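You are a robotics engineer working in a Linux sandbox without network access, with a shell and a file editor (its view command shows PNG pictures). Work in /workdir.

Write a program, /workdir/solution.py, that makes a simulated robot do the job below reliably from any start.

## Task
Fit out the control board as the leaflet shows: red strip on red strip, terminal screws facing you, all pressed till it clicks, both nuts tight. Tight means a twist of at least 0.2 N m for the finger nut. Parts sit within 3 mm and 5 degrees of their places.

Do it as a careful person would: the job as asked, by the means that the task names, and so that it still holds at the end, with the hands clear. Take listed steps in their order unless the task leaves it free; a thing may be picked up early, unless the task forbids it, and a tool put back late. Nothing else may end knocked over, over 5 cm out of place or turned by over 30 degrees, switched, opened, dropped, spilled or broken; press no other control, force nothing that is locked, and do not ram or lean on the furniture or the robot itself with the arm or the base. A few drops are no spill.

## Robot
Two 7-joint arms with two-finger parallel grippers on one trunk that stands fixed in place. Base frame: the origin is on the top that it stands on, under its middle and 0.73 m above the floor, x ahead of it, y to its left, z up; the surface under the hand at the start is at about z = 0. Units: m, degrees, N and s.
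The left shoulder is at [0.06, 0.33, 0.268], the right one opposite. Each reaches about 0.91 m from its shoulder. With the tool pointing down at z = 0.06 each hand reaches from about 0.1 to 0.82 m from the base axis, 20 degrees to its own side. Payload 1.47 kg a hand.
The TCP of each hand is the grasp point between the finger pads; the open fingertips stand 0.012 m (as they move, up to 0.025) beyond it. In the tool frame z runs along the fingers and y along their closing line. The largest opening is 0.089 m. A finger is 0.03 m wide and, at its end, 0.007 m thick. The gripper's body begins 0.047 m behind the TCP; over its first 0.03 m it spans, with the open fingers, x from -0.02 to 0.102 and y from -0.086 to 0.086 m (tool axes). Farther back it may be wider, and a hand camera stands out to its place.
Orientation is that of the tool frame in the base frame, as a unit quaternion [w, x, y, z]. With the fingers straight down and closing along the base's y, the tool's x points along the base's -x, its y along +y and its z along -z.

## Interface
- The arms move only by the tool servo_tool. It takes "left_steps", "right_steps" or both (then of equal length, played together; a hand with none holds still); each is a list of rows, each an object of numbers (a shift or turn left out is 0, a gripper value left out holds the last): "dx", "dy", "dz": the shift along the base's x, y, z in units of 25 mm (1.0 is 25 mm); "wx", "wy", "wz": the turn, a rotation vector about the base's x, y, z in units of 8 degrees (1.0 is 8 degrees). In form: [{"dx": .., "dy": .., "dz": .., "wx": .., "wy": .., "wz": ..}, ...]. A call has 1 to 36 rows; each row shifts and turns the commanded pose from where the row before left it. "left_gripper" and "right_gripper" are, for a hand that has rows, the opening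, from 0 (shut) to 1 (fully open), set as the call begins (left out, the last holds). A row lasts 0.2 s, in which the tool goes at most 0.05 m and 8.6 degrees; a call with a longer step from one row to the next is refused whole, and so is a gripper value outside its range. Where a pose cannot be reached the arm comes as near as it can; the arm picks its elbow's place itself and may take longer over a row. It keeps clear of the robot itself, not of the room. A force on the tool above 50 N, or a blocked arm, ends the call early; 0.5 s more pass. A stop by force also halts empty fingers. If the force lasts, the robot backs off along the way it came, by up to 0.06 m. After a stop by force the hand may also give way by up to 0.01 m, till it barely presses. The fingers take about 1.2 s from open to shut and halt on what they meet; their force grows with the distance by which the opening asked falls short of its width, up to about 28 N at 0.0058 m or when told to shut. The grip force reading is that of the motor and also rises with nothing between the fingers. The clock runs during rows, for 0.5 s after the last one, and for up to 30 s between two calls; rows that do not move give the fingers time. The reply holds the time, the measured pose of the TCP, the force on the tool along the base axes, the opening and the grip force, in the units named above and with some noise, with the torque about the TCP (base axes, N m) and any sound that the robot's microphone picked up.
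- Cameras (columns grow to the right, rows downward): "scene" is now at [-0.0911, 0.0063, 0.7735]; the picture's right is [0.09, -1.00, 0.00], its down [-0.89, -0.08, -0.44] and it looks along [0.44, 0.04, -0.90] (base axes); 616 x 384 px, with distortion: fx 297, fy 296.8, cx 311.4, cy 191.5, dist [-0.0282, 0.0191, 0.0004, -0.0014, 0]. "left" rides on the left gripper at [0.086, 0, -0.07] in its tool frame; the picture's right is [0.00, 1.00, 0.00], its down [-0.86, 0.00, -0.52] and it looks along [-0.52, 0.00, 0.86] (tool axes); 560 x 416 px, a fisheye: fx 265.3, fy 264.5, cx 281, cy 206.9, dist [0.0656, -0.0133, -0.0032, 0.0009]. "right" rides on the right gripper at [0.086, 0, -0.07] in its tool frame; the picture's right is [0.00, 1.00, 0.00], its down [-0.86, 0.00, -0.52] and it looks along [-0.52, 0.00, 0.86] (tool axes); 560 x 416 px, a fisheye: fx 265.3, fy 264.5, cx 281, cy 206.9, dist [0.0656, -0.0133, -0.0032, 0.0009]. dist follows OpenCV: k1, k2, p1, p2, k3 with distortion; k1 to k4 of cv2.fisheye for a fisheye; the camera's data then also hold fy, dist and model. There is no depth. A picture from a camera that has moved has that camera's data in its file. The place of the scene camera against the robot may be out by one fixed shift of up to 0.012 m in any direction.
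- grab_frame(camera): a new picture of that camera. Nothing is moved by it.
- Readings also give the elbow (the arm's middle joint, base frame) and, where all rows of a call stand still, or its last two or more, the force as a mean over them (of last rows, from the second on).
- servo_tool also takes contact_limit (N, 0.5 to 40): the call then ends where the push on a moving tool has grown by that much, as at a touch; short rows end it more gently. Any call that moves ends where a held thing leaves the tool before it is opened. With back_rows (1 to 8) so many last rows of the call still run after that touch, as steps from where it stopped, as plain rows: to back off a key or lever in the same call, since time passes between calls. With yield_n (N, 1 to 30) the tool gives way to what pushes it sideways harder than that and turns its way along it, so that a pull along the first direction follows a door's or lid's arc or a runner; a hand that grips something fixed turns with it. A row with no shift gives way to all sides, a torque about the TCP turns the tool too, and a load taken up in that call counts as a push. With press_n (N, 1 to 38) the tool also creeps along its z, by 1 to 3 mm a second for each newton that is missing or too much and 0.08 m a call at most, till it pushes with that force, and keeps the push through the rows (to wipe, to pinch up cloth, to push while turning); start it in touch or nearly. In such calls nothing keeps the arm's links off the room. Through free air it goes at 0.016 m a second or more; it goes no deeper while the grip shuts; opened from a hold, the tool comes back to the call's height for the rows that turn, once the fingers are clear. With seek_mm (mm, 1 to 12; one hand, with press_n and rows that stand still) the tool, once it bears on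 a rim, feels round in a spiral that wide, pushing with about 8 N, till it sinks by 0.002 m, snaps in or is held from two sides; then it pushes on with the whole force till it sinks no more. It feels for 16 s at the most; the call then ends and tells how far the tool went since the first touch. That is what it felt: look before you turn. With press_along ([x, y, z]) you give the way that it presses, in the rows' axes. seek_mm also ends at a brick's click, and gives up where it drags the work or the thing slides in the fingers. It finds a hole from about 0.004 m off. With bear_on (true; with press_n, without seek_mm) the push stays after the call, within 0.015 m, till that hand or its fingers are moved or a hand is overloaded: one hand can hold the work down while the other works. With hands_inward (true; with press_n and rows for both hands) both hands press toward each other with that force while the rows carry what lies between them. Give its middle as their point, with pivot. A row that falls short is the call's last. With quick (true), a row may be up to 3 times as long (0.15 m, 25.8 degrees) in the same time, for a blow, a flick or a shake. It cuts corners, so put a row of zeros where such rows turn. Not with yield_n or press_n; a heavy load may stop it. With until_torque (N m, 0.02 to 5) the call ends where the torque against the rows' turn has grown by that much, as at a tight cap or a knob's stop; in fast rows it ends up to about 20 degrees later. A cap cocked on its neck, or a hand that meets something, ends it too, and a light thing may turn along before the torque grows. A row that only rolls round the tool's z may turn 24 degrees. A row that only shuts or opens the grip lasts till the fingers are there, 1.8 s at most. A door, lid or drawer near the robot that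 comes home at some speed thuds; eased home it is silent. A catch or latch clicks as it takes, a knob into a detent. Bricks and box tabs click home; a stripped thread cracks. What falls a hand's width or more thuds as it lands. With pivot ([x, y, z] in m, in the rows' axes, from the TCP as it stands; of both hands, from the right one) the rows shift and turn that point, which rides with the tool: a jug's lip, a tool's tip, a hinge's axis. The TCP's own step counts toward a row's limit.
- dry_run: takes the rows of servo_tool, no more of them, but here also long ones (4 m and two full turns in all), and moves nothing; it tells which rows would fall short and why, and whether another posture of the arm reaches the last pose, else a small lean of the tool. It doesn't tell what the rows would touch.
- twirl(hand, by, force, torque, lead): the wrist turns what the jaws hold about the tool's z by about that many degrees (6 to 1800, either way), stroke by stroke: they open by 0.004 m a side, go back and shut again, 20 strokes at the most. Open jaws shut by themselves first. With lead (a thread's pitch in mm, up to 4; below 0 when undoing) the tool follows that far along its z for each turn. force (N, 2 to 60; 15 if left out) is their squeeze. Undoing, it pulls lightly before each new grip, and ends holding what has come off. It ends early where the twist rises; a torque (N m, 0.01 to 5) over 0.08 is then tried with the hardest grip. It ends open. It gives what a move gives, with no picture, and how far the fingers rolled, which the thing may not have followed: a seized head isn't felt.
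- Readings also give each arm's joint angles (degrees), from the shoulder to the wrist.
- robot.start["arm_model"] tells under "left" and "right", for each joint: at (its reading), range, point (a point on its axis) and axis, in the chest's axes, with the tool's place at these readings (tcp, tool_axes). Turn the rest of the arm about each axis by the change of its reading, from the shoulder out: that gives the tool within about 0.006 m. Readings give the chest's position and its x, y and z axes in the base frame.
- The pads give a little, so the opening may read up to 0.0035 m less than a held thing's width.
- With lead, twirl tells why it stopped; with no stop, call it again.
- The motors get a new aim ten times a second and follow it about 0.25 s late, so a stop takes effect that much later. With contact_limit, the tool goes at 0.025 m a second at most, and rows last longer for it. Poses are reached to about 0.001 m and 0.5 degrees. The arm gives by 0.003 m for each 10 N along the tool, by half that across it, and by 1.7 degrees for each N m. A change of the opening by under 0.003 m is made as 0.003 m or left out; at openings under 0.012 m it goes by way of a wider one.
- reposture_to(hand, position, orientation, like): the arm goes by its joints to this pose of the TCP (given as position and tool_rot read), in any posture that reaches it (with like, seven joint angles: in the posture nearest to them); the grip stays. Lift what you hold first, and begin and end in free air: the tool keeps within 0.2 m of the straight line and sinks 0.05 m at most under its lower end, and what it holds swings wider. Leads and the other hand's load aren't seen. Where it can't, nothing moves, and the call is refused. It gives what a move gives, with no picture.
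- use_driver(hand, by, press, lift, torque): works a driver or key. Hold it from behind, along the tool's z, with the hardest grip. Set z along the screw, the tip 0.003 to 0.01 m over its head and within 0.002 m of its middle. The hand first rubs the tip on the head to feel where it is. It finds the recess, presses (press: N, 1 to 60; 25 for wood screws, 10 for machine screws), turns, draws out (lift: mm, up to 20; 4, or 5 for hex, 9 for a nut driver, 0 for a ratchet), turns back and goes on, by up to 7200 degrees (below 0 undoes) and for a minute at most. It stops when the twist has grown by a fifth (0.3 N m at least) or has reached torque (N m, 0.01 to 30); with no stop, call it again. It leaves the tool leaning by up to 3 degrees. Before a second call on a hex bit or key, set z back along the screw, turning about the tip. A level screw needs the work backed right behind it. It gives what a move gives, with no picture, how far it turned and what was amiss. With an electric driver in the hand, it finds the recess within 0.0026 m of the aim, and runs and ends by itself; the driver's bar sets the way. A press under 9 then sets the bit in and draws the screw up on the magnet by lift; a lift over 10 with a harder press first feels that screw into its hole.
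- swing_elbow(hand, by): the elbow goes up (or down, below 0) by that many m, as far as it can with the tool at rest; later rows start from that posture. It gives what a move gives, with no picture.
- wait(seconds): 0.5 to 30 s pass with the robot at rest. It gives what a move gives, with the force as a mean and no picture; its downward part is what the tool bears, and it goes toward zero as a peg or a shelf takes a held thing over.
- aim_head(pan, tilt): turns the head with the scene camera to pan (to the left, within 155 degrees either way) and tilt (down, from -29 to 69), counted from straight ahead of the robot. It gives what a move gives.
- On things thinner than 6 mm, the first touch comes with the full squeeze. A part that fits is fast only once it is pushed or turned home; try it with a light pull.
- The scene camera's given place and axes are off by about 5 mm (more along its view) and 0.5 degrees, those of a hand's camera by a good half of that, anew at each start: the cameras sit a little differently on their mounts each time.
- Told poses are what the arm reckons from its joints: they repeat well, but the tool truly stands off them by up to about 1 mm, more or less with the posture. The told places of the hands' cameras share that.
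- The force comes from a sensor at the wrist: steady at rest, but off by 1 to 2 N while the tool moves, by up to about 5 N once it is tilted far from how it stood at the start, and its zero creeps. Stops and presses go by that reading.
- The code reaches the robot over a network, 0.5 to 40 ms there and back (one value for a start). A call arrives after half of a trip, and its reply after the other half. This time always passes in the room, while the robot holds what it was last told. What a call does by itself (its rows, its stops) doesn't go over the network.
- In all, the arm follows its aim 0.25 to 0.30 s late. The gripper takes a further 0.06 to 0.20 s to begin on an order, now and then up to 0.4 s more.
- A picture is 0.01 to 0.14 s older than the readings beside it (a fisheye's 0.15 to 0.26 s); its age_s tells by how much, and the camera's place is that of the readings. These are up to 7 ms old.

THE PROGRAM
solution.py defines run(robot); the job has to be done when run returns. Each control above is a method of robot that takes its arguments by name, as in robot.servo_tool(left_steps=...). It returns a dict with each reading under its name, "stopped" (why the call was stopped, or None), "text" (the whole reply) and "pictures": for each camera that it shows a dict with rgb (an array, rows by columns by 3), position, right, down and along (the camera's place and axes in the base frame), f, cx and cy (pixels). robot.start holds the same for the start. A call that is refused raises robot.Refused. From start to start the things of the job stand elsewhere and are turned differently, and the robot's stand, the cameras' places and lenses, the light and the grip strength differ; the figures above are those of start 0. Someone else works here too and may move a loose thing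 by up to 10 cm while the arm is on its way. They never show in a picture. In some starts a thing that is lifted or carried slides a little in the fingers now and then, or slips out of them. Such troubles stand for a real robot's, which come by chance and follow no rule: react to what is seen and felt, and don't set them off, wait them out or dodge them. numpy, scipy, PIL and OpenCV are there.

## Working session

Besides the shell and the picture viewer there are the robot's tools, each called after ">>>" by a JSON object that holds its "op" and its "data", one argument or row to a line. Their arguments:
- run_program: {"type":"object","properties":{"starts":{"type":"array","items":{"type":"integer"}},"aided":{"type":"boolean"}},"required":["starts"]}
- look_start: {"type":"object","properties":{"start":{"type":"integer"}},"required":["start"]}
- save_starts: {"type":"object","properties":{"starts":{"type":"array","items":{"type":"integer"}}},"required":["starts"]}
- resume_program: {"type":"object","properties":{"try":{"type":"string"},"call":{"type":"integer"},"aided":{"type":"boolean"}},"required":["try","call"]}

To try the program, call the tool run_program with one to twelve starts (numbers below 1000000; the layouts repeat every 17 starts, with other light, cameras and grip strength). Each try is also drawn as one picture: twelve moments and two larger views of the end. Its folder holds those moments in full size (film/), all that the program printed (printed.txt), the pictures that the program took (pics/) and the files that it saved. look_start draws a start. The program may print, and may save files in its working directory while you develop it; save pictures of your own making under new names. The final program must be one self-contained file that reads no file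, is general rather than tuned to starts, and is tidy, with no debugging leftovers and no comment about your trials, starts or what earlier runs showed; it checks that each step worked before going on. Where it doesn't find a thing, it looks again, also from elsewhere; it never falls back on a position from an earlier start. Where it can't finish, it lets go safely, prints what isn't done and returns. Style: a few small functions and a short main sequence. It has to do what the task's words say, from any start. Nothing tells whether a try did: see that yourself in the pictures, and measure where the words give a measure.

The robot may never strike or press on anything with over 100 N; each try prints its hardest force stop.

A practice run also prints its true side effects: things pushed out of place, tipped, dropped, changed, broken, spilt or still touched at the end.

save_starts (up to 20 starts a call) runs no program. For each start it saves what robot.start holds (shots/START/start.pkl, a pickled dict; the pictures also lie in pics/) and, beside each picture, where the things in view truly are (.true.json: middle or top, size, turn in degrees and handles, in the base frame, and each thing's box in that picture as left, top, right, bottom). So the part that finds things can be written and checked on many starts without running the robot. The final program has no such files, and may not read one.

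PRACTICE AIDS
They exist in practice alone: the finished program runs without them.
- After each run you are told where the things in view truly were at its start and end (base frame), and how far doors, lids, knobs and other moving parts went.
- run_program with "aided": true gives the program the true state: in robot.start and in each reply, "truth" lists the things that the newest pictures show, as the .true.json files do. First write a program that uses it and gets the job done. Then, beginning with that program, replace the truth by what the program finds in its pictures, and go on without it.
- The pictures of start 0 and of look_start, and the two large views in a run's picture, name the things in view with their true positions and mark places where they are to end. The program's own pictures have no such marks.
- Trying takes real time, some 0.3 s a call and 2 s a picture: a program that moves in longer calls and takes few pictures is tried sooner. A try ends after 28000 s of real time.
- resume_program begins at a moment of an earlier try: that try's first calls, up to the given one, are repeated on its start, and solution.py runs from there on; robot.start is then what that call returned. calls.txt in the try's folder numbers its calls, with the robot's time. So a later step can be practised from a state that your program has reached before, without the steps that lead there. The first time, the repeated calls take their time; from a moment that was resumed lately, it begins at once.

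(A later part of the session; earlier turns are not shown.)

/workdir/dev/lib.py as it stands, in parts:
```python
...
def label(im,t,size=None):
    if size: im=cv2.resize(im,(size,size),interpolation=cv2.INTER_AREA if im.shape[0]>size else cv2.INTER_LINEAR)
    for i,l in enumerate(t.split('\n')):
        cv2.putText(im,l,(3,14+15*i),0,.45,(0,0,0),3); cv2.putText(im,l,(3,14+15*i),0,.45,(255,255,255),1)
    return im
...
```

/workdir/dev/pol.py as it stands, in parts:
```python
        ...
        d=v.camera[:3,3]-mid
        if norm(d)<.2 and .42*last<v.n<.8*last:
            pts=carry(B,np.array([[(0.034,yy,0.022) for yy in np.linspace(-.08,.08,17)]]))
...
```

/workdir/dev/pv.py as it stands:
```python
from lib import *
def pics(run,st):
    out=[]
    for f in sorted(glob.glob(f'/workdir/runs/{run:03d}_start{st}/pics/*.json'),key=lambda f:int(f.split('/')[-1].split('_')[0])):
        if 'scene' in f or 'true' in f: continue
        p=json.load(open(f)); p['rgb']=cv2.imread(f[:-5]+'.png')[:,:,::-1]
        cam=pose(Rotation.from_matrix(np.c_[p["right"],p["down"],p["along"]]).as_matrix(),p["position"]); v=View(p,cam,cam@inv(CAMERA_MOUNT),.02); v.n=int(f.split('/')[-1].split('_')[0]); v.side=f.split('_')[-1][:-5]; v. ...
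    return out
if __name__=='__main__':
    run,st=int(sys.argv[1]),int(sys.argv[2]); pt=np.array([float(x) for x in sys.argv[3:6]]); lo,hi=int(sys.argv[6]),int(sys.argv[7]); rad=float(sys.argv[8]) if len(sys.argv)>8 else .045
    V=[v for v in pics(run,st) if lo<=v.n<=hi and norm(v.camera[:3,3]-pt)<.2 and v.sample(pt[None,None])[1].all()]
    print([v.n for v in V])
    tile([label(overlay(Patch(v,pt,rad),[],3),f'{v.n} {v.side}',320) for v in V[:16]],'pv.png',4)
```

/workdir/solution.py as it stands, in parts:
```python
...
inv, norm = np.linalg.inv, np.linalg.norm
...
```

>>> {"op": "run_program", "data": {
  "starts": [136,137,138,139,140,141,142,143,144]
}}

```text
start 136: the program ran to its end; ended at 2257 s after 1099 calls; force stops 0; side effects: none; picture: runs/037_start136/film.png
truly, at the start (base frame, m): bridge pillar middle [0.392, 0.396, 0.013], turned 100.0 degrees; bridge pillar middle [0.469, 0.135, 0.013], turned -34.0 degrees; fan bridge middle [0.341, 0.26, 0.007], turned -12.0 degrees; blue motor driver middle [0.179, 0.193, 0.007], turned 58.0 degrees; blue motor driver middle [0.443, -0.018, 0.007], turned -76.0 degrees; blue motor driver middle [0.117, -0.12, 0.007], turned 14.0 degrees; blue motor driver middle [0.279, -0.115, 0.007], turned 111.0 degrees; gold motor driver middle [0.281, -0.288, 0.007], turned 57.0 degrees; gold motor driver middle [0.146, -0.008, 0.007], turned -76.0 degrees; radio module middle [0.492, 0.085, 0.007], turned 147.0 degrees; ten amp fuse middle [0.196, -0.046, 0.002], turned -86.0 degrees; fifteen amp fuse middle [0.473, -0.211, 0.002], turned 52.0 degrees; twenty amp fuse middle [0.219, -0.092, 0.002], turned -130.0 degrees; terminal block middle [0.437, 0.068, 0.006], turned 151.0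 degrees; terminal block middle [0.213, -0.235, 0.006], turned 102.0 degrees; terminal block middle [0.191, 0.008, 0.006], turned 132.0 degrees
truly, at the end (base frame, m): bridge pillar middle [0.374, -0.026, 0.027], turned 87.0 degrees; fan bridge middle [0.374, 0.07, 0.047], turned -91.0 degrees; radio module middle [0.334, 0.028, 0.019], turned -90.0 degrees; ten amp fuse middle [0.304, 0.142, 0.021], turned 90.0 degrees; fifteen amp fuse middle [0.304, 0.116, 0.021], turned -90.0 degrees; twenty amp fuse middle [0.304, 0.09, 0.021], turned 90.0 degrees; terminal block middle [0.3, 0.056, 0.021], turned -90.0 degrees; terminal block middle [0.3, 0.028, 0.021], turned -90.0 degrees; terminal block middle [0.3, 0.0, 0.021], turned -90.0 degrees; finger nut middle [0.374, 0.166, 0.05], turned 32.0 degrees; finger nut middle [0.374, -0.026, 0.05], turned -7.0 degrees; gear drive base middle [0.325, -0.64, 0.02], turned -90.0 degrees; sun gear middle [0.332, -0.474, 0.018], turned -90.0 degrees; planet gear middle [0.252, -0.474, 0.006], turned -90.0 degrees; planet gear middle [0.252, -0.392, 0.006], turned -83.0 degrees; planet gear middle [0.334, -0.392, 0.006], turned -76.0 degrees
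blue driver: fitted
blue driver: fitted
blue driver: fitted
blue driver: fitted
gold driver: fitted
gold driver: fitted
radio module: fitted
10 A fuse: fitted
15 A fuse: the right hand fell short: stopped in row 4 (right hand): the held thing left the tool; the commanded pose is now the measured one
15 A fuse: fitted
20 A fuse: fitted
terminal block: fitted
terminal block: fitted
terminal block: fitted
pillar: fitted
pillar: fitted
fan bridge: the right hand fell short: stopped in row 3 (right hand): the held thing left the tool; the commanded pose is now the measured one
fan bridge: fitted
finger nut: after 2090 degrees, the twist at the wrist rose to the torque asked for
finger nut: fitted
finger nut: after 2348 degrees, the twist at the wrist rose to the torque asked for
finger nut: fitted

start 137: the program ran to its end; ended at 2618 s after 1226 calls; force stops 0; side effects: none; picture: runs/037_start137/film.png
truly, at the start (base frame, m): bridge pillar middle [0.133, 0.128, 0.013], turned 15.0 degrees; bridge pillar middle [0.53, 0.229, 0.013], turned -61.0 degrees; fan bridge middle [0.305, 0.201, 0.007], turned -14.0 degrees; blue motor driver middle [0.333, -0.334, 0.007], turned 79.0 degrees; blue motor driver middle [0.223, -0.073, 0.007], turned -131.0 degrees; blue motor driver middle [0.196, 0.099, 0.007], turned 123.0 degrees; blue motor driver middle [0.12, 0.07, 0.007], turned -134.0 degrees; gold motor driver middle [0.141, -0.255, 0.007], turned 64.0 degrees; gold motor driver middle [0.178, -0.062, 0.007], turned 43.0 degrees; radio module middle [0.309, 0.346, 0.007], turned -125.0 degrees; ten amp fuse middle [0.2, -0.317, 0.002], turned 148.0 degrees; fifteen amp fuse middle [0.393, -0.191, 0.006], turned -88.0 degrees; twenty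 amp fuse middle [0.482, -0.306, 0.002], turned -156.0 degrees; terminal block middle [0.189, 0.001, 0.006], turned 16.0 degrees; terminal block middle [0.435, 0.086, 0.006], turned -83.0 degrees; terminal block middle [0.301, -0.22, 0.006], turned -1.0 degrees
truly, at the end (base frame, m): bridge pillar middle [0.374, -0.076, 0.027], turned -38.0 degrees; fan bridge middle [0.374, 0.019, 0.047], turned 90.0 degrees; radio module middle [0.334, -0.022, 0.019], turned -90.0 degrees; ten amp fuse middle [0.304, 0.092, 0.021], turned 89.0 degrees; fifteen amp fuse middle [0.304, 0.066, 0.021], turned -91.0 degrees; twenty amp fuse middle [0.304, 0.04, 0.021], turned -90.0 degrees; terminal block middle [0.3, -0.05, 0.021], turned -90.0 degrees; terminal block middle [0.3, -0.022, 0.021], turned -90.0 degrees; terminal block middle [0.3, 0.006, 0.021], turned -90.0 degrees; finger nut middle [0.374, 0.116, 0.05], turned 115.0 degrees; finger nut middle [0.374, -0.076, 0.05], turned 32.0 degrees; sun gear middle [0.332, -0.524, 0.018], turned -90.0 degrees; planet gear middle [0.252, -0.524, 0.006], turned -90.0 degrees; motor lead plug middle [0.187, 0.627, 0.005], turned -90.0 degrees; gear drive base middle [0.325, -0.69, 0.02], turned -90.0 degrees; planet gear middle [0.252, -0.442, 0.006], turned -83.0 degrees
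blue driver: fitted
blue driver: fitted
blue driver: fitted
blue driver: fitted
gold driver: fitted
gold driver: fitted
radio module: fitted
10 A fuse: the left hand was stopped: stopped (left hand): the held thing left the tool; the commanded pose is now the measured one
10 A fuse: fitted
15 A fuse: the left hand was stopped: stopped (left hand): the held thing left the tool; the commanded pose is now the measured one
15 A fuse: fitted
20 A fuse: fitted
terminal block: fitted
terminal block: the left hand was stopped: stopped (left hand): the held thing left the tool; the commanded pose is now the measured one
terminal block: fitted
terminal block: fitted
pillar: fitted
pillar: fitted
fan bridge: fitted
finger nut: after 2058 degrees, the twist at the wrist rose to the torque asked for
finger nut: fitted
finger nut: after 2085 degrees, the twist at the wrist rose to the torque asked for
finger nut: fitted

start 138: the program ran to its end; ended at 2487 s after 1155 calls; force stops 0; side effects: none; picture: runs/037_start138/film.png
truly, at the start (base frame, m): bridge pillar middle [0.186, 0.311, 0.013], turned 124.0 degrees; bridge pillar middle [0.215, -0.042, 0.013], turned -108.0 degrees; fan bridge middle [0.373, 0.216, 0.007], turned -2.0 degrees; blue motor driver middle [0.29, -0.137, 0.007], turned -38.0 degrees; blue motor driver middle [0.421, -0.019, 0.007], turned -168.0 degrees; blue motor driver middle [0.24, -0.358, 0.007], turned 176.0 degrees; blue motor driver middle [0.11, 0.032, 0.007], turned 3.0 degrees; gold motor driver middle [0.426, -0.323, 0.007], turned 139.0 degrees; gold motor driver middle [0.175, -0.177, 0.007], turned 156.0 degrees; radio module middle [0.441, 0.29, 0.007], turned -88.0 degrees; ten amp fuse middle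 [0.19, -0.228, 0.002], turned -167.0 degrees; fifteen amp fuse middle [0.266, -0.247, 0.002], turned -51.0 degrees; twenty amp fuse middle [0.469, 0.04, 0.002], turned -28.0 degrees; terminal block middle [0.34, 0.137, 0.006], turned -7.0 degrees; terminal block middle [0.153, -0.248, 0.006], turned -31.0 degrees; terminal block middle [0.228, 0.048, 0.006], turned 2.0 degrees
truly, at the end (base frame, m): bridge pillar middle [0.373, -0.076, 0.027], turned -25.0 degrees; bridge pillar middle [0.374, 0.117, 0.027], turned 54.0 degrees; fan bridge middle [0.373, 0.019, 0.047], turned 90.0 degrees; radio module middle [0.334, -0.022, 0.019], turned -90.0 degrees; ten amp fuse middle [0.304, 0.092, 0.021], turned 90.0 degrees; fifteen amp fuse middle [0.304, 0.066, 0.021], turned -90.0 degrees; twenty amp fuse middle [0.304, 0.04, 0.021], turned -91.0 degrees; terminal block middle [0.3, -0.05, 0.021], turned -90.0 degrees; terminal block middle [0.3, -0.022, 0.021], turned -90.0 degrees; terminal block middle [0.3, 0.006, 0.021], turned -90.0 degrees; finger nut middle [0.374, 0.116, 0.05], turned 91.0 degrees; finger nut middle [0.374, -0.076, 0.05], turned 14.0 degrees; sun gear middle [0.332, -0.524, 0.018], turned -90.0 degrees; planet gear middle [0.252, -0.524, 0.006], turned -90.0 degrees; motor lead plug middle [0.187, 0.627, 0.005], turned -90.0 degrees; gear drive base middle [0.325, -0.69, 0.02], turned -90.0 degrees
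blue driver: fitted
blue driver: fitted
blue driver: the fingers met something on their way to the blue driver
blue driver: fitted
blue driver: fitted
gold driver: fitted
gold driver: fitted
radio module: fitted
10 A fuse: fitted
15 A fuse: the right hand fell short: stopped in row 1 (right hand): the held thing left the tool; the commanded pose is now the measured one
15 A fuse: fitted
20 A fuse: fitted
terminal block: the left fingers shut to 0.0 mm, not to 12.5 mm
terminal block: fitted
terminal block: fitted
terminal block: fitted
pillar: the pillar does not come to rest at its place
pillar: fitted
pillar: fitted
fan bridge: fitted
finger nut: after 2062 degrees, the twist at the wrist rose to the torque asked for
finger nut: fitted
finger nut: after 2090 degrees, the twist at the wrist rose to the torque asked for
finger nut: fitted

start 139: the program ran to its end; ended at 2839 s after 1305 calls; force stops 0; side effects: none; picture: runs/037_start139/film.png
truly, at the start (base frame, m): bridge pillar middle [0.136, -0.049, 0.013], turned -105.0 degrees; bridge pillar middle [0.353, 0.098, 0.013], turned -163.0 degrees; fan bridge middle [0.248, 0.172, 0.007], turned 1.0 degrees; blue motor driver middle [0.121, 0.064, 0.007], turned -66.0 degrees; blue motor driver middle [0.097, -0.021, 0.007], turned 10.0 degrees; blue motor driver middle [0.207, 0.118, 0.007], turned 81.0 degrees; blue motor driver middle [0.322, 0.052, 0.008], turned 151.0 degrees; gold motor driver middle [0.302, -0.337, 0.007], turned 174.0 degrees; gold motor driver middle [0.269, -0.395, 0.007], turned -23.0 degrees; radio module middle [0.09, 0.164, 0.007], turned 75.0 degrees; ten amp fuse middle [0.169, -0.179, 0.002], turned -8.0 degrees; fifteen amp fuse middle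 [0.37, -0.19, 0.002], turned 34.0 degrees; twenty amp fuse middle [0.133, -0.248, 0.002], turned -22.0 degrees; terminal block middle [0.173, -0.221, 0.006], turned -21.0 degrees; terminal block middle [0.366, -0.087, 0.006], turned 21.0 degrees; terminal block middle [0.084, -0.135, 0.006], turned 152.0 degrees
truly, at the end (base frame, m): bridge pillar middle [0.274, -0.126, 0.027], turned -136.0 degrees; bridge pillar middle [0.274, 0.066, 0.027], turned -172.0 degrees; fan bridge middle [0.274, -0.031, 0.047], turned 90.0 degrees; blue motor driver middle [0.274, -0.016, 0.024], turned -90.0 degrees; blue motor driver middle [0.274, 0.012, 0.024], turned -90.0 degrees; blue motor driver middle [0.274, -0.044, 0.024], turned -90.0 degrees; blue motor driver middle [0.274, 0.04, 0.024], turned -90.0 degrees; gold motor driver middle [0.274, -0.1, 0.024], turned -90.0 degrees; gold motor driver middle [0.274, -0.072, 0.024], turned -90.0 degrees; radio module middle [0.234, -0.072, 0.019], turned -90.0 degrees; ten amp fuse middle [0.204, 0.042, 0.021], turned 90.0 degrees; fifteen amp fuse middle [0.204, 0.016, 0.021], turned -90.0 degrees; twenty amp fuse middle [0.204, -0.01, 0.021], turned -90.0 degrees; terminal block middle [0.2, -0.1, 0.021], turned -90.0 degrees; terminal block middle [0.2, -0.044, 0.021], turned -90.0 degrees; terminal block middle [0.2, -0.072, 0.021], turned -90.0 degrees
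blue driver: too little of the blue driver stands out of the fingers
blue driver: fitted
blue driver: fitted
blue driver: fitted
blue driver: fitted
gold driver: fitted
gold driver: fitted
radio module: fitted
10 A fuse: fitted
15 A fuse: the right fingers shut to 0.0 mm, not to 19.0 mm
15 A fuse: the right hand finds no clear way
15 A fuse: fitted
20 A fuse: fitted
terminal block: fitted
terminal block: the right hand was stopped: stopped (right hand): the held thing left the tool; the commanded pose is now the measured one
terminal block: fitted
terminal block: fitted
pillar: fitted
pillar: fitted
fan bridge: fitted
finger nut: after 2081 degrees, the twist at the wrist rose to the torque asked for
finger nut: fitted
finger nut: after 2048 degrees, the twist at the wrist rose to the torque asked for
finger nut: fitted

start 140: the program ran to its end; ended at 2200 s after 1049 calls; force stops 0; side effects: none; picture: runs/037_start140/film.png
truly, at the start (base frame, m): bridge pillar middle [0.407, 0.268, 0.013], turned 68.0 degrees; bridge pillar middle [0.437, 0.206, 0.013], turned -58.0 degrees; fan bridge middle [0.309, 0.327, 0.007], turned -4.0 degrees; blue motor driver middle [0.121, 0.109, 0.007], turned -128.0 degrees; blue motor driver middle [0.461, -0.175, 0.007], turned -89.0 degrees; blue motor driver middle [0.168, -0.195, 0.007], turned -88.0 degrees; blue motor driver middle [0.147, 0.043, 0.007], turned 103.0 degrees; gold motor driver middle [0.451, 0.143, 0.007], turned 172.0 degrees; gold motor driver middle [0.242, -0.013, 0.007], turned -51.0 degrees; radio module middle [0.173, 0.19, 0.007], turned -7.0 degrees; ten amp fuse middle [0.376, -0.057, 0.006], turned 73.0 degrees; fifteen amp fuse middle [0.185, -0.154, 0.002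], turned -145.0 degrees; twenty amp fuse middle [0.075, 0.048, 0.002], turned -67.0 degrees; terminal block middle [0.206, 0.125, 0.006], turned -90.0 degrees; terminal block middle [0.449, 0.086, 0.006], turned 81.0 degrees; terminal block middle [0.41, -0.244, 0.006], turned 5.0 degrees
truly, at the end (base frame, m): bridge pillar middle [0.374, 0.024, 0.027], turned -17.0 degrees; fan bridge middle [0.373, 0.12, 0.047], turned -90.0 degrees; radio module middle [0.334, 0.078, 0.02], turned -90.0 degrees; ten amp fuse middle [0.304, 0.192, 0.021], turned 90.0 degrees; fifteen amp fuse middle [0.304, 0.166, 0.021], turned 90.0 degrees; twenty amp fuse middle [0.304, 0.14, 0.021], turned 90.0 degrees; terminal block middle [0.3, 0.106, 0.021], turned -90.0 degrees; terminal block middle [0.3, 0.05, 0.021], turned -90.0 degrees; terminal block middle [0.3, 0.078, 0.021], turned -90.0 degrees; finger nut middle [0.374, 0.216, 0.05], turned 18.0 degrees; finger nut middle [0.374, 0.024, 0.05], turned 43.0 degrees; gear drive base middle [0.325, -0.59, 0.02], turned -90.0 degrees; sun gear middle [0.332, -0.424, 0.018], turned -90.0 degrees; planet gear middle [0.252, -0.424, 0.006], turned -90.0 degrees; planet gear middle [0.252, -0.342, 0.006], turned -83.0 degrees; planet gear middle [0.334, -0.342, 0.006], turned -76.0 degrees
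blue driver: fitted
blue driver: fitted
blue driver: fitted
blue driver: fitted
gold driver: fitted
gold driver: fitted
radio module: fitted
10 A fuse: fitted
15 A fuse: reposture_to was refused: it found no way there; nothing moved
15 A fuse: fitted
20 A fuse: fitted
terminal block: fitted
terminal block: fitted
terminal block: fitted
pillar: fitted
pillar: fitted
fan bridge: fitted
finger nut: after 2076 degrees, the twist at the wrist rose to the torque asked for
finger nut: fitted
finger nut: after 2094 degrees, the twist at the wrist rose to the torque asked for
finger nut: fitted

start 141: the program ran to its end; ended at 2794 s after 1275 calls; force stops 0; side effects: none; picture: runs/037_start141/film.png
truly, at the start (base frame, m): bridge pillar middle [0.327, 0.127, 0.013], turned -144.0 degrees; bridge pillar middle [0.442, 0.328, 0.013], turned 21.0 degrees; fan bridge middle [0.258, 0.341, 0.007], turned 36.0 degrees; blue motor driver middle [0.234, -0.264, 0.007], turned -38.0 degrees; blue motor driver middle [0.254, -0.148, 0.007], turned -17.0 degrees; blue motor driver middle [0.15, 0.055, 0.007], turned -171.0 degrees; blue motor driver middle [0.135, 0.099, 0.007], turned -143.0 degrees; gold motor driver middle [0.269, -0.359, 0.007], turned 146.0 degrees; gold motor driver middle [0.41, -0.057, 0.007], turned -119.0 degrees; radio module middle [0.106, -0.067, 0.007], turned 109.0 degrees; ten amp fuse middle [0.215, -0.379, 0.002], turned 152.0 degrees; fifteen amp fuse middle [0.17, -0.106, 0.002], turned -33.0 degrees; twenty amp fuse middle [0.196, 0.134, 0.002], turned 161.0 degrees; terminal block middle [0.234, -0.212, 0.006], turned 167.0 degrees; terminal block middle [0.373, -0.034, 0.006], turned 179.0 degrees; terminal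 block middle [0.482, -0.311, 0.006], turned -36.0 degrees
truly, at the end (base frame, m): bridge pillar middle [0.324, -0.126, 0.027], turned -143.0 degrees; bridge pillar middle [0.324, 0.066, 0.027], turned 23.0 degrees; fan bridge middle [0.324, -0.031, 0.047], turned 90.0 degrees; radio module middle [0.284, -0.072, 0.019], turned -90.0 degrees; ten amp fuse middle [0.254, 0.042, 0.021], turned -90.0 degrees; fifteen amp fuse middle [0.254, 0.016, 0.021], turned 90.0 degrees; twenty amp fuse middle [0.254, -0.01, 0.021], turned -90.0 degrees; terminal block middle [0.25, -0.1, 0.021], turned -90.0 degrees; terminal block middle [0.25, -0.072, 0.021], turned -90.0 degrees; terminal block middle [0.25, -0.044, 0.021], turned -90.0 degrees; finger nut middle [0.324, -0.126, 0.05], turned -89.0 degrees; finger nut middle [0.324, 0.066, 0.05], turned 150.0 degrees; sun gear middle [0.282, -0.574, 0.018], turned -90.0 degrees; planet gear middle [0.202, -0.574, 0.006], turned -90.0 degrees; planet gear middle [0.284, -0.492, 0.006], turned -76.0 degrees; planet gear middle [0.202, -0.492, 0.006], turned -83.0 degrees
blue driver: fitted
blue driver: fitted
blue driver: the right fingers shut to 0.0 mm, not to 22.1 mm
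blue driver: the left fingers shut to 0.0 mm, not to 26.6 mm
blue driver: reposture_to was refused: it found no way there; nothing moved
blue driver: fitted
blue driver: the blue driver does not go into its place
blue driver: fitted
gold driver: fitted
gold driver: fitted
radio module: fitted
10 A fuse: fitted
15 A fuse: fitted
20 A fuse: fitted
terminal block: fitted
terminal block: fitted
terminal block: fitted
pillar: fitted
pillar: fitted
fan bridge: fitted
finger nut: after 2080 degrees, the twist at the wrist rose to the torque asked for
finger nut: fitted
finger nut: after 2120 degrees, the twist at the wrist rose to the torque asked for
finger nut: fitted

start 142: the program ran to its end; ended at 2272 s after 1035 calls; force stops 0; side effects: none; picture: runs/037_start142/film.png
truly, at the start (base frame, m): bridge pillar middle [0.221, 0.128, 0.013], turned -62.0 degrees; bridge pillar middle [0.579, 0.238, 0.013], turned 53.0 degrees; fan bridge middle [0.275, 0.271, 0.007], turned 99.0 degrees; blue motor driver middle [0.291, -0.127, 0.007], turned -91.0 degrees; blue motor driver middle [0.164, -0.024, 0.007], turned -133.0 degrees; blue motor driver middle [0.315, -0.166, 0.007], turned 83.0 degrees; blue motor driver middle [0.219, -0.167, 0.007], turned 18.0 degrees; gold motor driver middle [0.477, -0.01, 0.007], turned -154.0 degrees; gold motor driver middle [0.254, -0.235, 0.007], turned 175.0 degrees; radio module middle [0.364, 0.277, 0.007], turned 34.0 degrees; ten amp fuse middle [0.245, 0.051, 0.002], turned 52.0 degrees; fifteen amp fuse middle [0.308, -0.279, 0.002], turned 167.0 degrees; twenty amp fuse middle [0.486, -0.217, 0.002], turned 25.0 degrees; terminal block middle [0.364, -0.357, 0.006], turned 90.0 degrees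; terminal block middle [0.208, -0.094, 0.006], turned 174.0 degrees; terminal block middle [0.213, -0.035, 0.006], turned 99.0 degrees
truly, at the end (base frame, m): bridge pillar middle [0.374, -0.076, 0.027], turned -87.0 degrees; fan bridge middle [0.373, 0.02, 0.047], turned 90.0 degrees; radio module middle [0.334, -0.022, 0.019], turned -90.0 degrees; ten amp fuse middle [0.304, 0.092, 0.021], turned -90.0 degrees; fifteen amp fuse middle [0.304, 0.066, 0.021], turned -90.0 degrees; twenty amp fuse middle [0.304, 0.04, 0.021], turned 89.0 degrees; terminal block middle [0.3, 0.006, 0.021], turned -90.0 degrees; terminal block middle [0.3, -0.022, 0.021], turned -90.0 degrees; terminal block middle [0.3, -0.05, 0.021], turned -90.0 degrees; finger nut middle [0.374, 0.116, 0.05], turned -126.0 degrees; finger nut middle [0.374, -0.076, 0.05], turned 15.0 degrees; sun gear middle [0.332, -0.524, 0.018], turned -90.0 degrees; planet gear middle [0.252, -0.524, 0.006], turned -90.0 degrees; motor lead plug middle [0.187, 0.627, 0.005], turned -90.0 degrees; gear drive base middle [0.325, -0.69, 0.02], turned -90.0 degrees; planet gear middle [0.252, -0.442, 0.006], turned -83.0 degrees
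blue driver: reposture_to was refused: it found no way there; nothing moved
blue driver: fitted
blue driver: fitted
blue driver: fitted
blue driver: fitted
gold driver: fitted
gold driver: fitted
radio module: fitted
10 A fuse: fitted
15 A fuse: fitted
20 A fuse: fitted
terminal block: fitted
terminal block: fitted
terminal block: fitted
pillar: the pillar does not come to rest at its place
pillar: fitted
pillar: fitted
fan bridge: fitted
finger nut: after 2083 degrees, the twist at the wrist rose to the torque asked for
finger nut: fitted
finger nut: after 2089 degrees, the twist at the wrist rose to the torque asked for
finger nut: fitted

start 143: the program ran to its end; ended at 2891 s after 1452 calls; force stops 0; side effects: none; picture: runs/037_start143/film.png
truly, at the start (base frame, m): bridge pillar middle [0.401, 0.255, 0.013], turned 89.0 degrees; bridge pillar middle [0.448, -0.037, 0.013], turned 97.0 degrees; fan bridge middle [0.183, 0.039, 0.007], turned 41.0 degrees; blue motor driver middle [0.187, -0.431, 0.007], turned -137.0 degrees; blue motor driver middle [0.251, -0.241, 0.007], turned -73.0 degrees; blue motor driver middle [0.327, -0.286, 0.007], turned 2.0 degrees; blue motor driver middle [0.166, -0.137, 0.007], turned -55.0 degrees; gold motor driver middle [0.284, -0.393, 0.007], turned -173.0 degrees; gold motor driver middle [0.262, -0.135, 0.007], turned 79.0 degrees; radio module middle [0.098, 0.176, 0.007], turned -54.0 degrees; ten amp fuse middle [0.44, -0.131, 0.002], turned 68.0 degrees; fifteen amp fuse middle [0.228, -0.129, 0.002], turned 76.0 degrees; twenty amp fuse middle [0.349, -0.487, 0.002], turned -85.0 degrees; terminal block middle [0.27, -0.316, 0.006], turned 49.0 degrees; terminal block middle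 [0.194, -0.19, 0.006], turned -39.0 degrees; terminal block middle [0.163, -0.261, 0.006], turned -125.0 degrees
truly, at the end (base frame, m): bridge pillar middle [0.374, -0.175, 0.027], turned 67.0 degrees; fan bridge middle [0.373, -0.08, 0.047], turned 90.0 degrees; radio module middle [0.334, -0.122, 0.019], turned -90.0 degrees; ten amp fuse middle [0.304, -0.008, 0.021], turned 89.0 degrees; fifteen amp fuse middle [0.304, -0.034, 0.021], turned -90.0 degrees; twenty amp fuse middle [0.304, -0.06, 0.021], turned 90.0 degrees; terminal block middle [0.3, -0.122, 0.021], turned -90.0 degrees; terminal block middle [0.3, -0.094, 0.021], turned -90.0 degrees; terminal block middle [0.3, -0.15, 0.021], turned -90.0 degrees; finger nut middle [0.374, 0.016, 0.05], turned -129.0 degrees; finger nut middle [0.374, -0.176, 0.05], turned 64.0 degrees; sun gear middle [0.332, -0.624, 0.018], turned -90.0 degrees; planet gear middle [0.252, -0.542, 0.006], turned -83.0 degrees; planet gear middle [0.252, -0.624, 0.006], turned -90.0 degrees; planet gear middle [0.334, -0.542, 0.006], turned -76.0 degrees; motor lead plug middle [0.187, 0.527, 0.005], turned -90.0 degrees
blue driver: fitted
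blue driver: fitted
blue driver: fitted
blue driver: fitted
gold driver: fitted
gold driver: the right fingers shut to 0.0 mm, not to 20.2 mm
gold driver: fitted
radio module: fitted
10 A fuse: fitted
15 A fuse: the right hand was stopped: stopped (right hand): the held thing left the tool; the commanded pose is now the measured one
15 A fuse: fitted
20 A fuse: the fingers met something on their way to the 20 A fuse
20 A fuse: fitted
terminal block: fitted
terminal block: too little of the terminal block stands out of the fingers
terminal block: fitted
terminal block: the right hand was stopped: stopped (right hand): the held thing left the tool; the commanded pose is now the measured one
terminal block: fitted
pillar: fitted
pillar: fitted
fan bridge: fitted
finger nut: after 2067 degrees, the twist at the wrist rose to the torque asked for
finger nut: fitted
finger nut: after 2092 degrees, the twist at the wrist rose to the torque asked for
finger nut: fitted

start 144: the program ran to its end; ended at 2964 s after 1420 calls; force stops 0; side effects: none; picture: runs/037_start144/film.png
truly, at the start (base frame, m): bridge pillar middle [0.427, 0.198, 0.013], turned 12.0 degrees; bridge pillar middle [0.239, 0.133, 0.013], turned 31.0 degrees; fan bridge middle [0.292, 0.225, 0.007], turned 1.0 degrees; blue motor driver middle [0.291, -0.271, 0.007], turned 139.0 degrees; blue motor driver middle [0.544, -0.284, 0.007], turned -80.0 degrees; blue motor driver middle [0.275, -0.156, 0.007], turned -65.0 degrees; blue motor driver middle [0.128, -0.114, 0.007], turned -33.0 degrees; gold motor driver middle [0.212, 0.063, 0.007], turned -47.0 degrees; gold motor driver middle [0.348, -0.36, 0.007], turned -27.0 degrees; radio module middle [0.385,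 0.397, 0.007], turned 117.0 degrees; ten amp fuse middle [0.428, 0.076, 0.002], turned -100.0 degrees; fifteen amp fuse middle [0.198, -0.143, 0.002], turned -23.0 degrees; twenty amp fuse middle [0.273, -0.32, 0.002], turned 76.0 degrees; terminal block middle [0.386, -0.273, 0.006], turned 112.0 degrees; terminal block middle [0.223, -0.289, 0.006], turned -173.0 degrees; terminal block middle [0.486, -0.262, 0.006], turned -60.0 degrees
truly, at the end (base frame, m): bridge pillar middle [0.374, -0.075, 0.027], turned 120.0 degrees; fan bridge middle [0.374, 0.019, 0.047], turned 90.0 degrees; radio module middle [0.334, -0.022, 0.019], turned -90.0 degrees; ten amp fuse middle [0.304, 0.092, 0.021], turned 90.0 degrees; fifteen amp fuse middle [0.304, 0.066, 0.021], turned 90.0 degrees; twenty amp fuse middle [0.304, 0.04, 0.021], turned -90.0 degrees; terminal block middle [0.3, -0.05, 0.021], turned -91.0 degrees; terminal block middle [0.3, -0.022, 0.021], turned -90.0 degrees; terminal block middle [0.3, 0.006, 0.021], turned -90.0 degrees; finger nut middle [0.374, -0.076, 0.05], turned -40.0 degrees; finger nut middle [0.374, 0.116, 0.05], turned 43.0 degrees; sun gear middle [0.332, -0.524, 0.018], turned -90.0 degrees; planet gear middle [0.252, -0.524, 0.006], turned -90.0 degrees; gear drive base middle [0.325, -0.69, 0.02], turned -90.0 degrees; planet gear middle [0.252, -0.442, 0.006], turned -83.0 degrees; planet gear middle [0.334, -0.442, 0.006], turned -76.0 degrees
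blue driver: fitted
blue driver: fitted
blue driver: fitted
blue driver: fitted
gold driver: fitted
gold driver: fitted
radio module: the left hand fell short: stopped in row 2 (left hand): the held thing left the tool; the commanded pose is now the measured one
radio module: the radio module does not come up
radio module: the left hand was stopped: stopped (left hand): the held thing left the tool; the commanded pose is now the measured one
radio module: the left fingers shut to 13.7 mm, not to 20.2 mm
radio module: fitted
10 A fuse: fitted
15 A fuse: fitted
20 A fuse: the left hand fell short: stopped in row 4 (left hand): the held thing left the tool; the commanded pose is now the measured one
20 A fuse: fitted
terminal block: the left hand fell short: stopped in row 4 (left hand): the held thing left the tool; the commanded pose is now the measured one
terminal block: fitted
terminal block: fitted
terminal block: the right hand was stopped: stopped (right hand): the held thing left the tool; the commanded pose is now the measured one
terminal block: fitted
pillar: fitted
pillar: fitted
fan bridge: fitted
finger nut: after 2077 degrees, the twist at the wrist rose to the torque asked for
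finger nut: fitted
finger nut: after 2084 degrees, the twist at the wrist rose to the torque asked for
finger nut: fitted
```

```bash
cd /workdir/dev; export OMP_NUM_THREADS=1 OPENBLAS_NUM_THREADS=1; sed -i 's/\.42\*last<v.n<\.8\*last/.42*last<v.n<.76*last/' pol.py; python pol.py 37 136:.34,.07 137:.34,.02 138:.34,.02 140:.34,.12 141:.29,-.03 142:.34,.02 143:.34,-.08 144:.34,.02
```

```text
(no output)
```

View /workdir/v/pol.png

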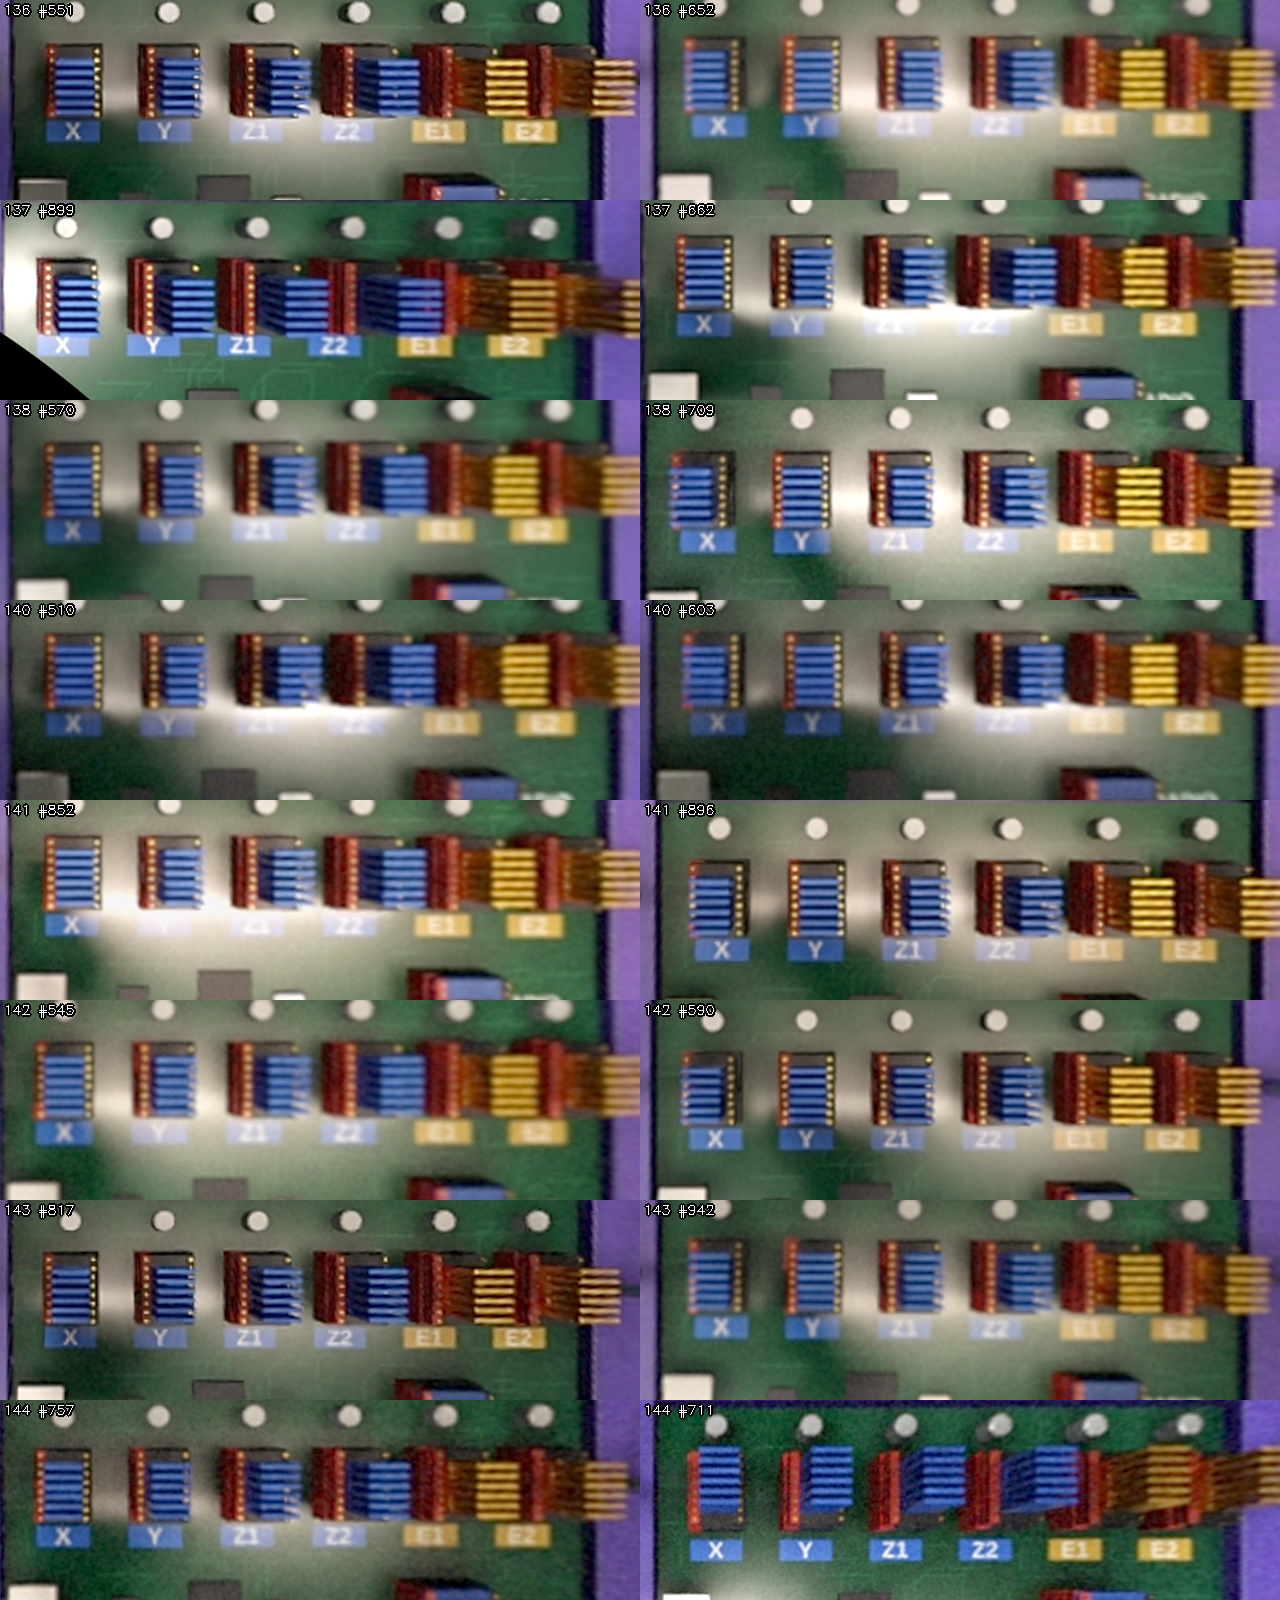

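>>> {"op": "run_program", "data": {
  "starts": [145]
}}

```text
start 145: the program ran to its end; ended at 2319 s after 1105 calls; force stops 0; side effects: none; picture: runs/038_start145/film.png
truly, at the start (base frame, m): bridge pillar middle [0.228, 0.007, 0.013], turned 13.0 degrees; bridge pillar middle [0.269, 0.241, 0.013], turned -92.0 degrees; fan bridge middle [0.093, 0.162, 0.007], turned -109.0 degrees; blue motor driver middle [0.505, -0.318, 0.007], turned 74.0 degrees; blue motor driver middle [0.45, -0.06, 0.007], turned 73.0 degrees; blue motor driver middle [0.093, -0.152, 0.007], turned -169.0 degrees; blue motor driver middle [0.222, 0.066, 0.007], turned 68.0 degrees; gold motor driver middle [0.147, -0.021, 0.007], turned -104.0 degrees; gold motor driver middle [0.233, -0.3, 0.007], turned -169.0 degrees; radio module middle [0.466, 0.069, 0.007], turned -120.0 degrees; ten amp fuse middle [0.202, -0.095, 0.002], turned -177.0 degrees; fifteen amp fuse middle [0.232, -0.038, 0.002], turned 15.0 degrees; twenty amp fuse middle [0.42, 0.097, 0.002], turned -162.0 degrees; terminal block middle [0.288, -0.193, 0.006], turned 165.0 degrees; terminal block middle [0.39, -0.325, 0.006], turned 115.0 degrees; terminal block middle [0.392, -0.116, 0.01], turned 99.0 degrees
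truly, at the end (base frame, m): bridge pillar middle [0.374, -0.076, 0.027], turned 160.0 degrees; fan bridge middle [0.374, 0.019, 0.047], turned 90.0 degrees; radio module middle [0.334, -0.022, 0.019], turned -91.0 degrees; ten amp fuse middle [0.304, 0.092, 0.021], turned 90.0 degrees; fifteen amp fuse middle [0.304, 0.066, 0.021], turned -91.0 degrees; twenty amp fuse middle [0.304, 0.04, 0.021], turned -91.0 degrees; terminal block middle [0.3, -0.05, 0.021], turned -91.0 degrees; terminal block middle [0.3, -0.022, 0.021], turned -90.0 degrees; terminal block middle [0.3, 0.006, 0.021], turned -90.0 degrees; finger nut middle [0.374, -0.076, 0.05], turned 28.0 degrees; finger nut middle [0.374, 0.116, 0.05], turned -126.0 degrees; sun gear middle [0.332, -0.524, 0.018], turned -90.0 degrees; planet gear middle [0.252, -0.524, 0.006], turned -90.0 degrees; motor lead plug middle [0.187, 0.627, 0.005], turned -90.0 degrees; gear drive base middle [0.325, -0.69, 0.02], turned -90.0 degrees; planet gear middle [0.252, -0.442, 0.006], turned -83.0 degrees
blue driver: fitted
blue driver: fitted
blue driver: the blue driver is no longer where it was seen
blue driver: fitted
blue driver: fitted
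gold driver: fitted
gold driver: fitted
radio module: fitted
10 A fuse: fitted
15 A fuse: fitted
20 A fuse: fitted
terminal block: too little of the terminal block stands out of the fingers
terminal block: fitted
terminal block: fitted
terminal block: fitted
pillar: fitted
pillar: fitted
fan bridge: reposture_to was refused: it found no way there; nothing moved
fan bridge: reposture_to was refused: it found no way there; nothing moved
fan bridge: reposture_to was refused: it found no way there; nothing moved
fan bridge: the right hand fell short: out of reach
fan bridge: the right hand fell short: out of reach
fan bridge: fitted
finger nut: after 2060 degrees, the twist at the wrist rose to the torque asked for
finger nut: fitted
finger nut: after 2103 degrees, the twist at the wrist rose to the torque asked for
finger nut: fitted
```

```bash
cd /workdir/dev; export OMP_NUM_THREADS=1 OPENBLAS_NUM_THREADS=1; cmp ../solution.py old/solution_run37.py && echo "same file as tried"; timeout 40 python pol.py 38 145:.34,.02; timeout 40 python - <<'E'
from pv import *
pt=np.array([.274,-.03,.05]); V=[v for v in pics(37,139) if norm(v.camera[:3,3]-pt)<.25][-2:]
a=cv2.imread('/workdir/v/pol.png'); e=cv2.imread(sorted(glob.glob('/workdir/runs/037_start139/film/*.png'))[-1]); h,w=e.shape[:2]
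e=cv2.resize(e[int(h*.45):int(h*.72),int(w*.38):int(w*.66)],(640,400),interpolation=cv2.INTER_CUBIC)
cv2.imwrite('/workdir/v/last.png',np.vstack([a,np.hstack([label(e,'139 end'),label(cv2.resize(V[-1].raw[:,:,::-1].copy(),(640,400)),f'139 #{V[-1].n}')])]))
E
```

```text
same file as tried
```

View /workdir/v/last.png

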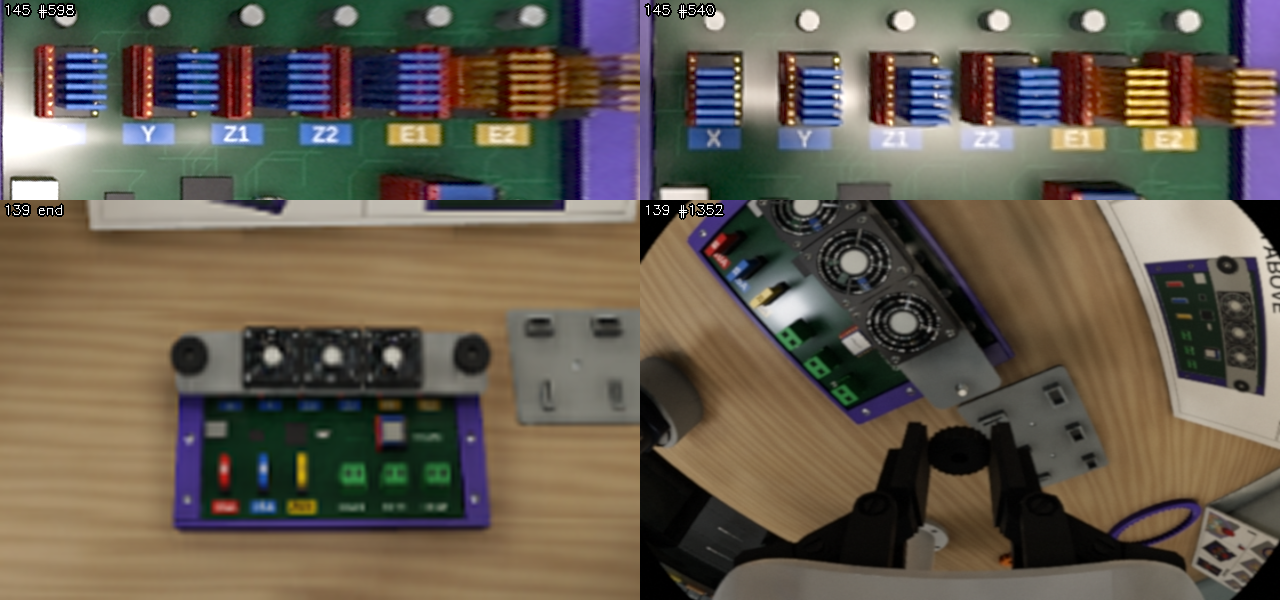

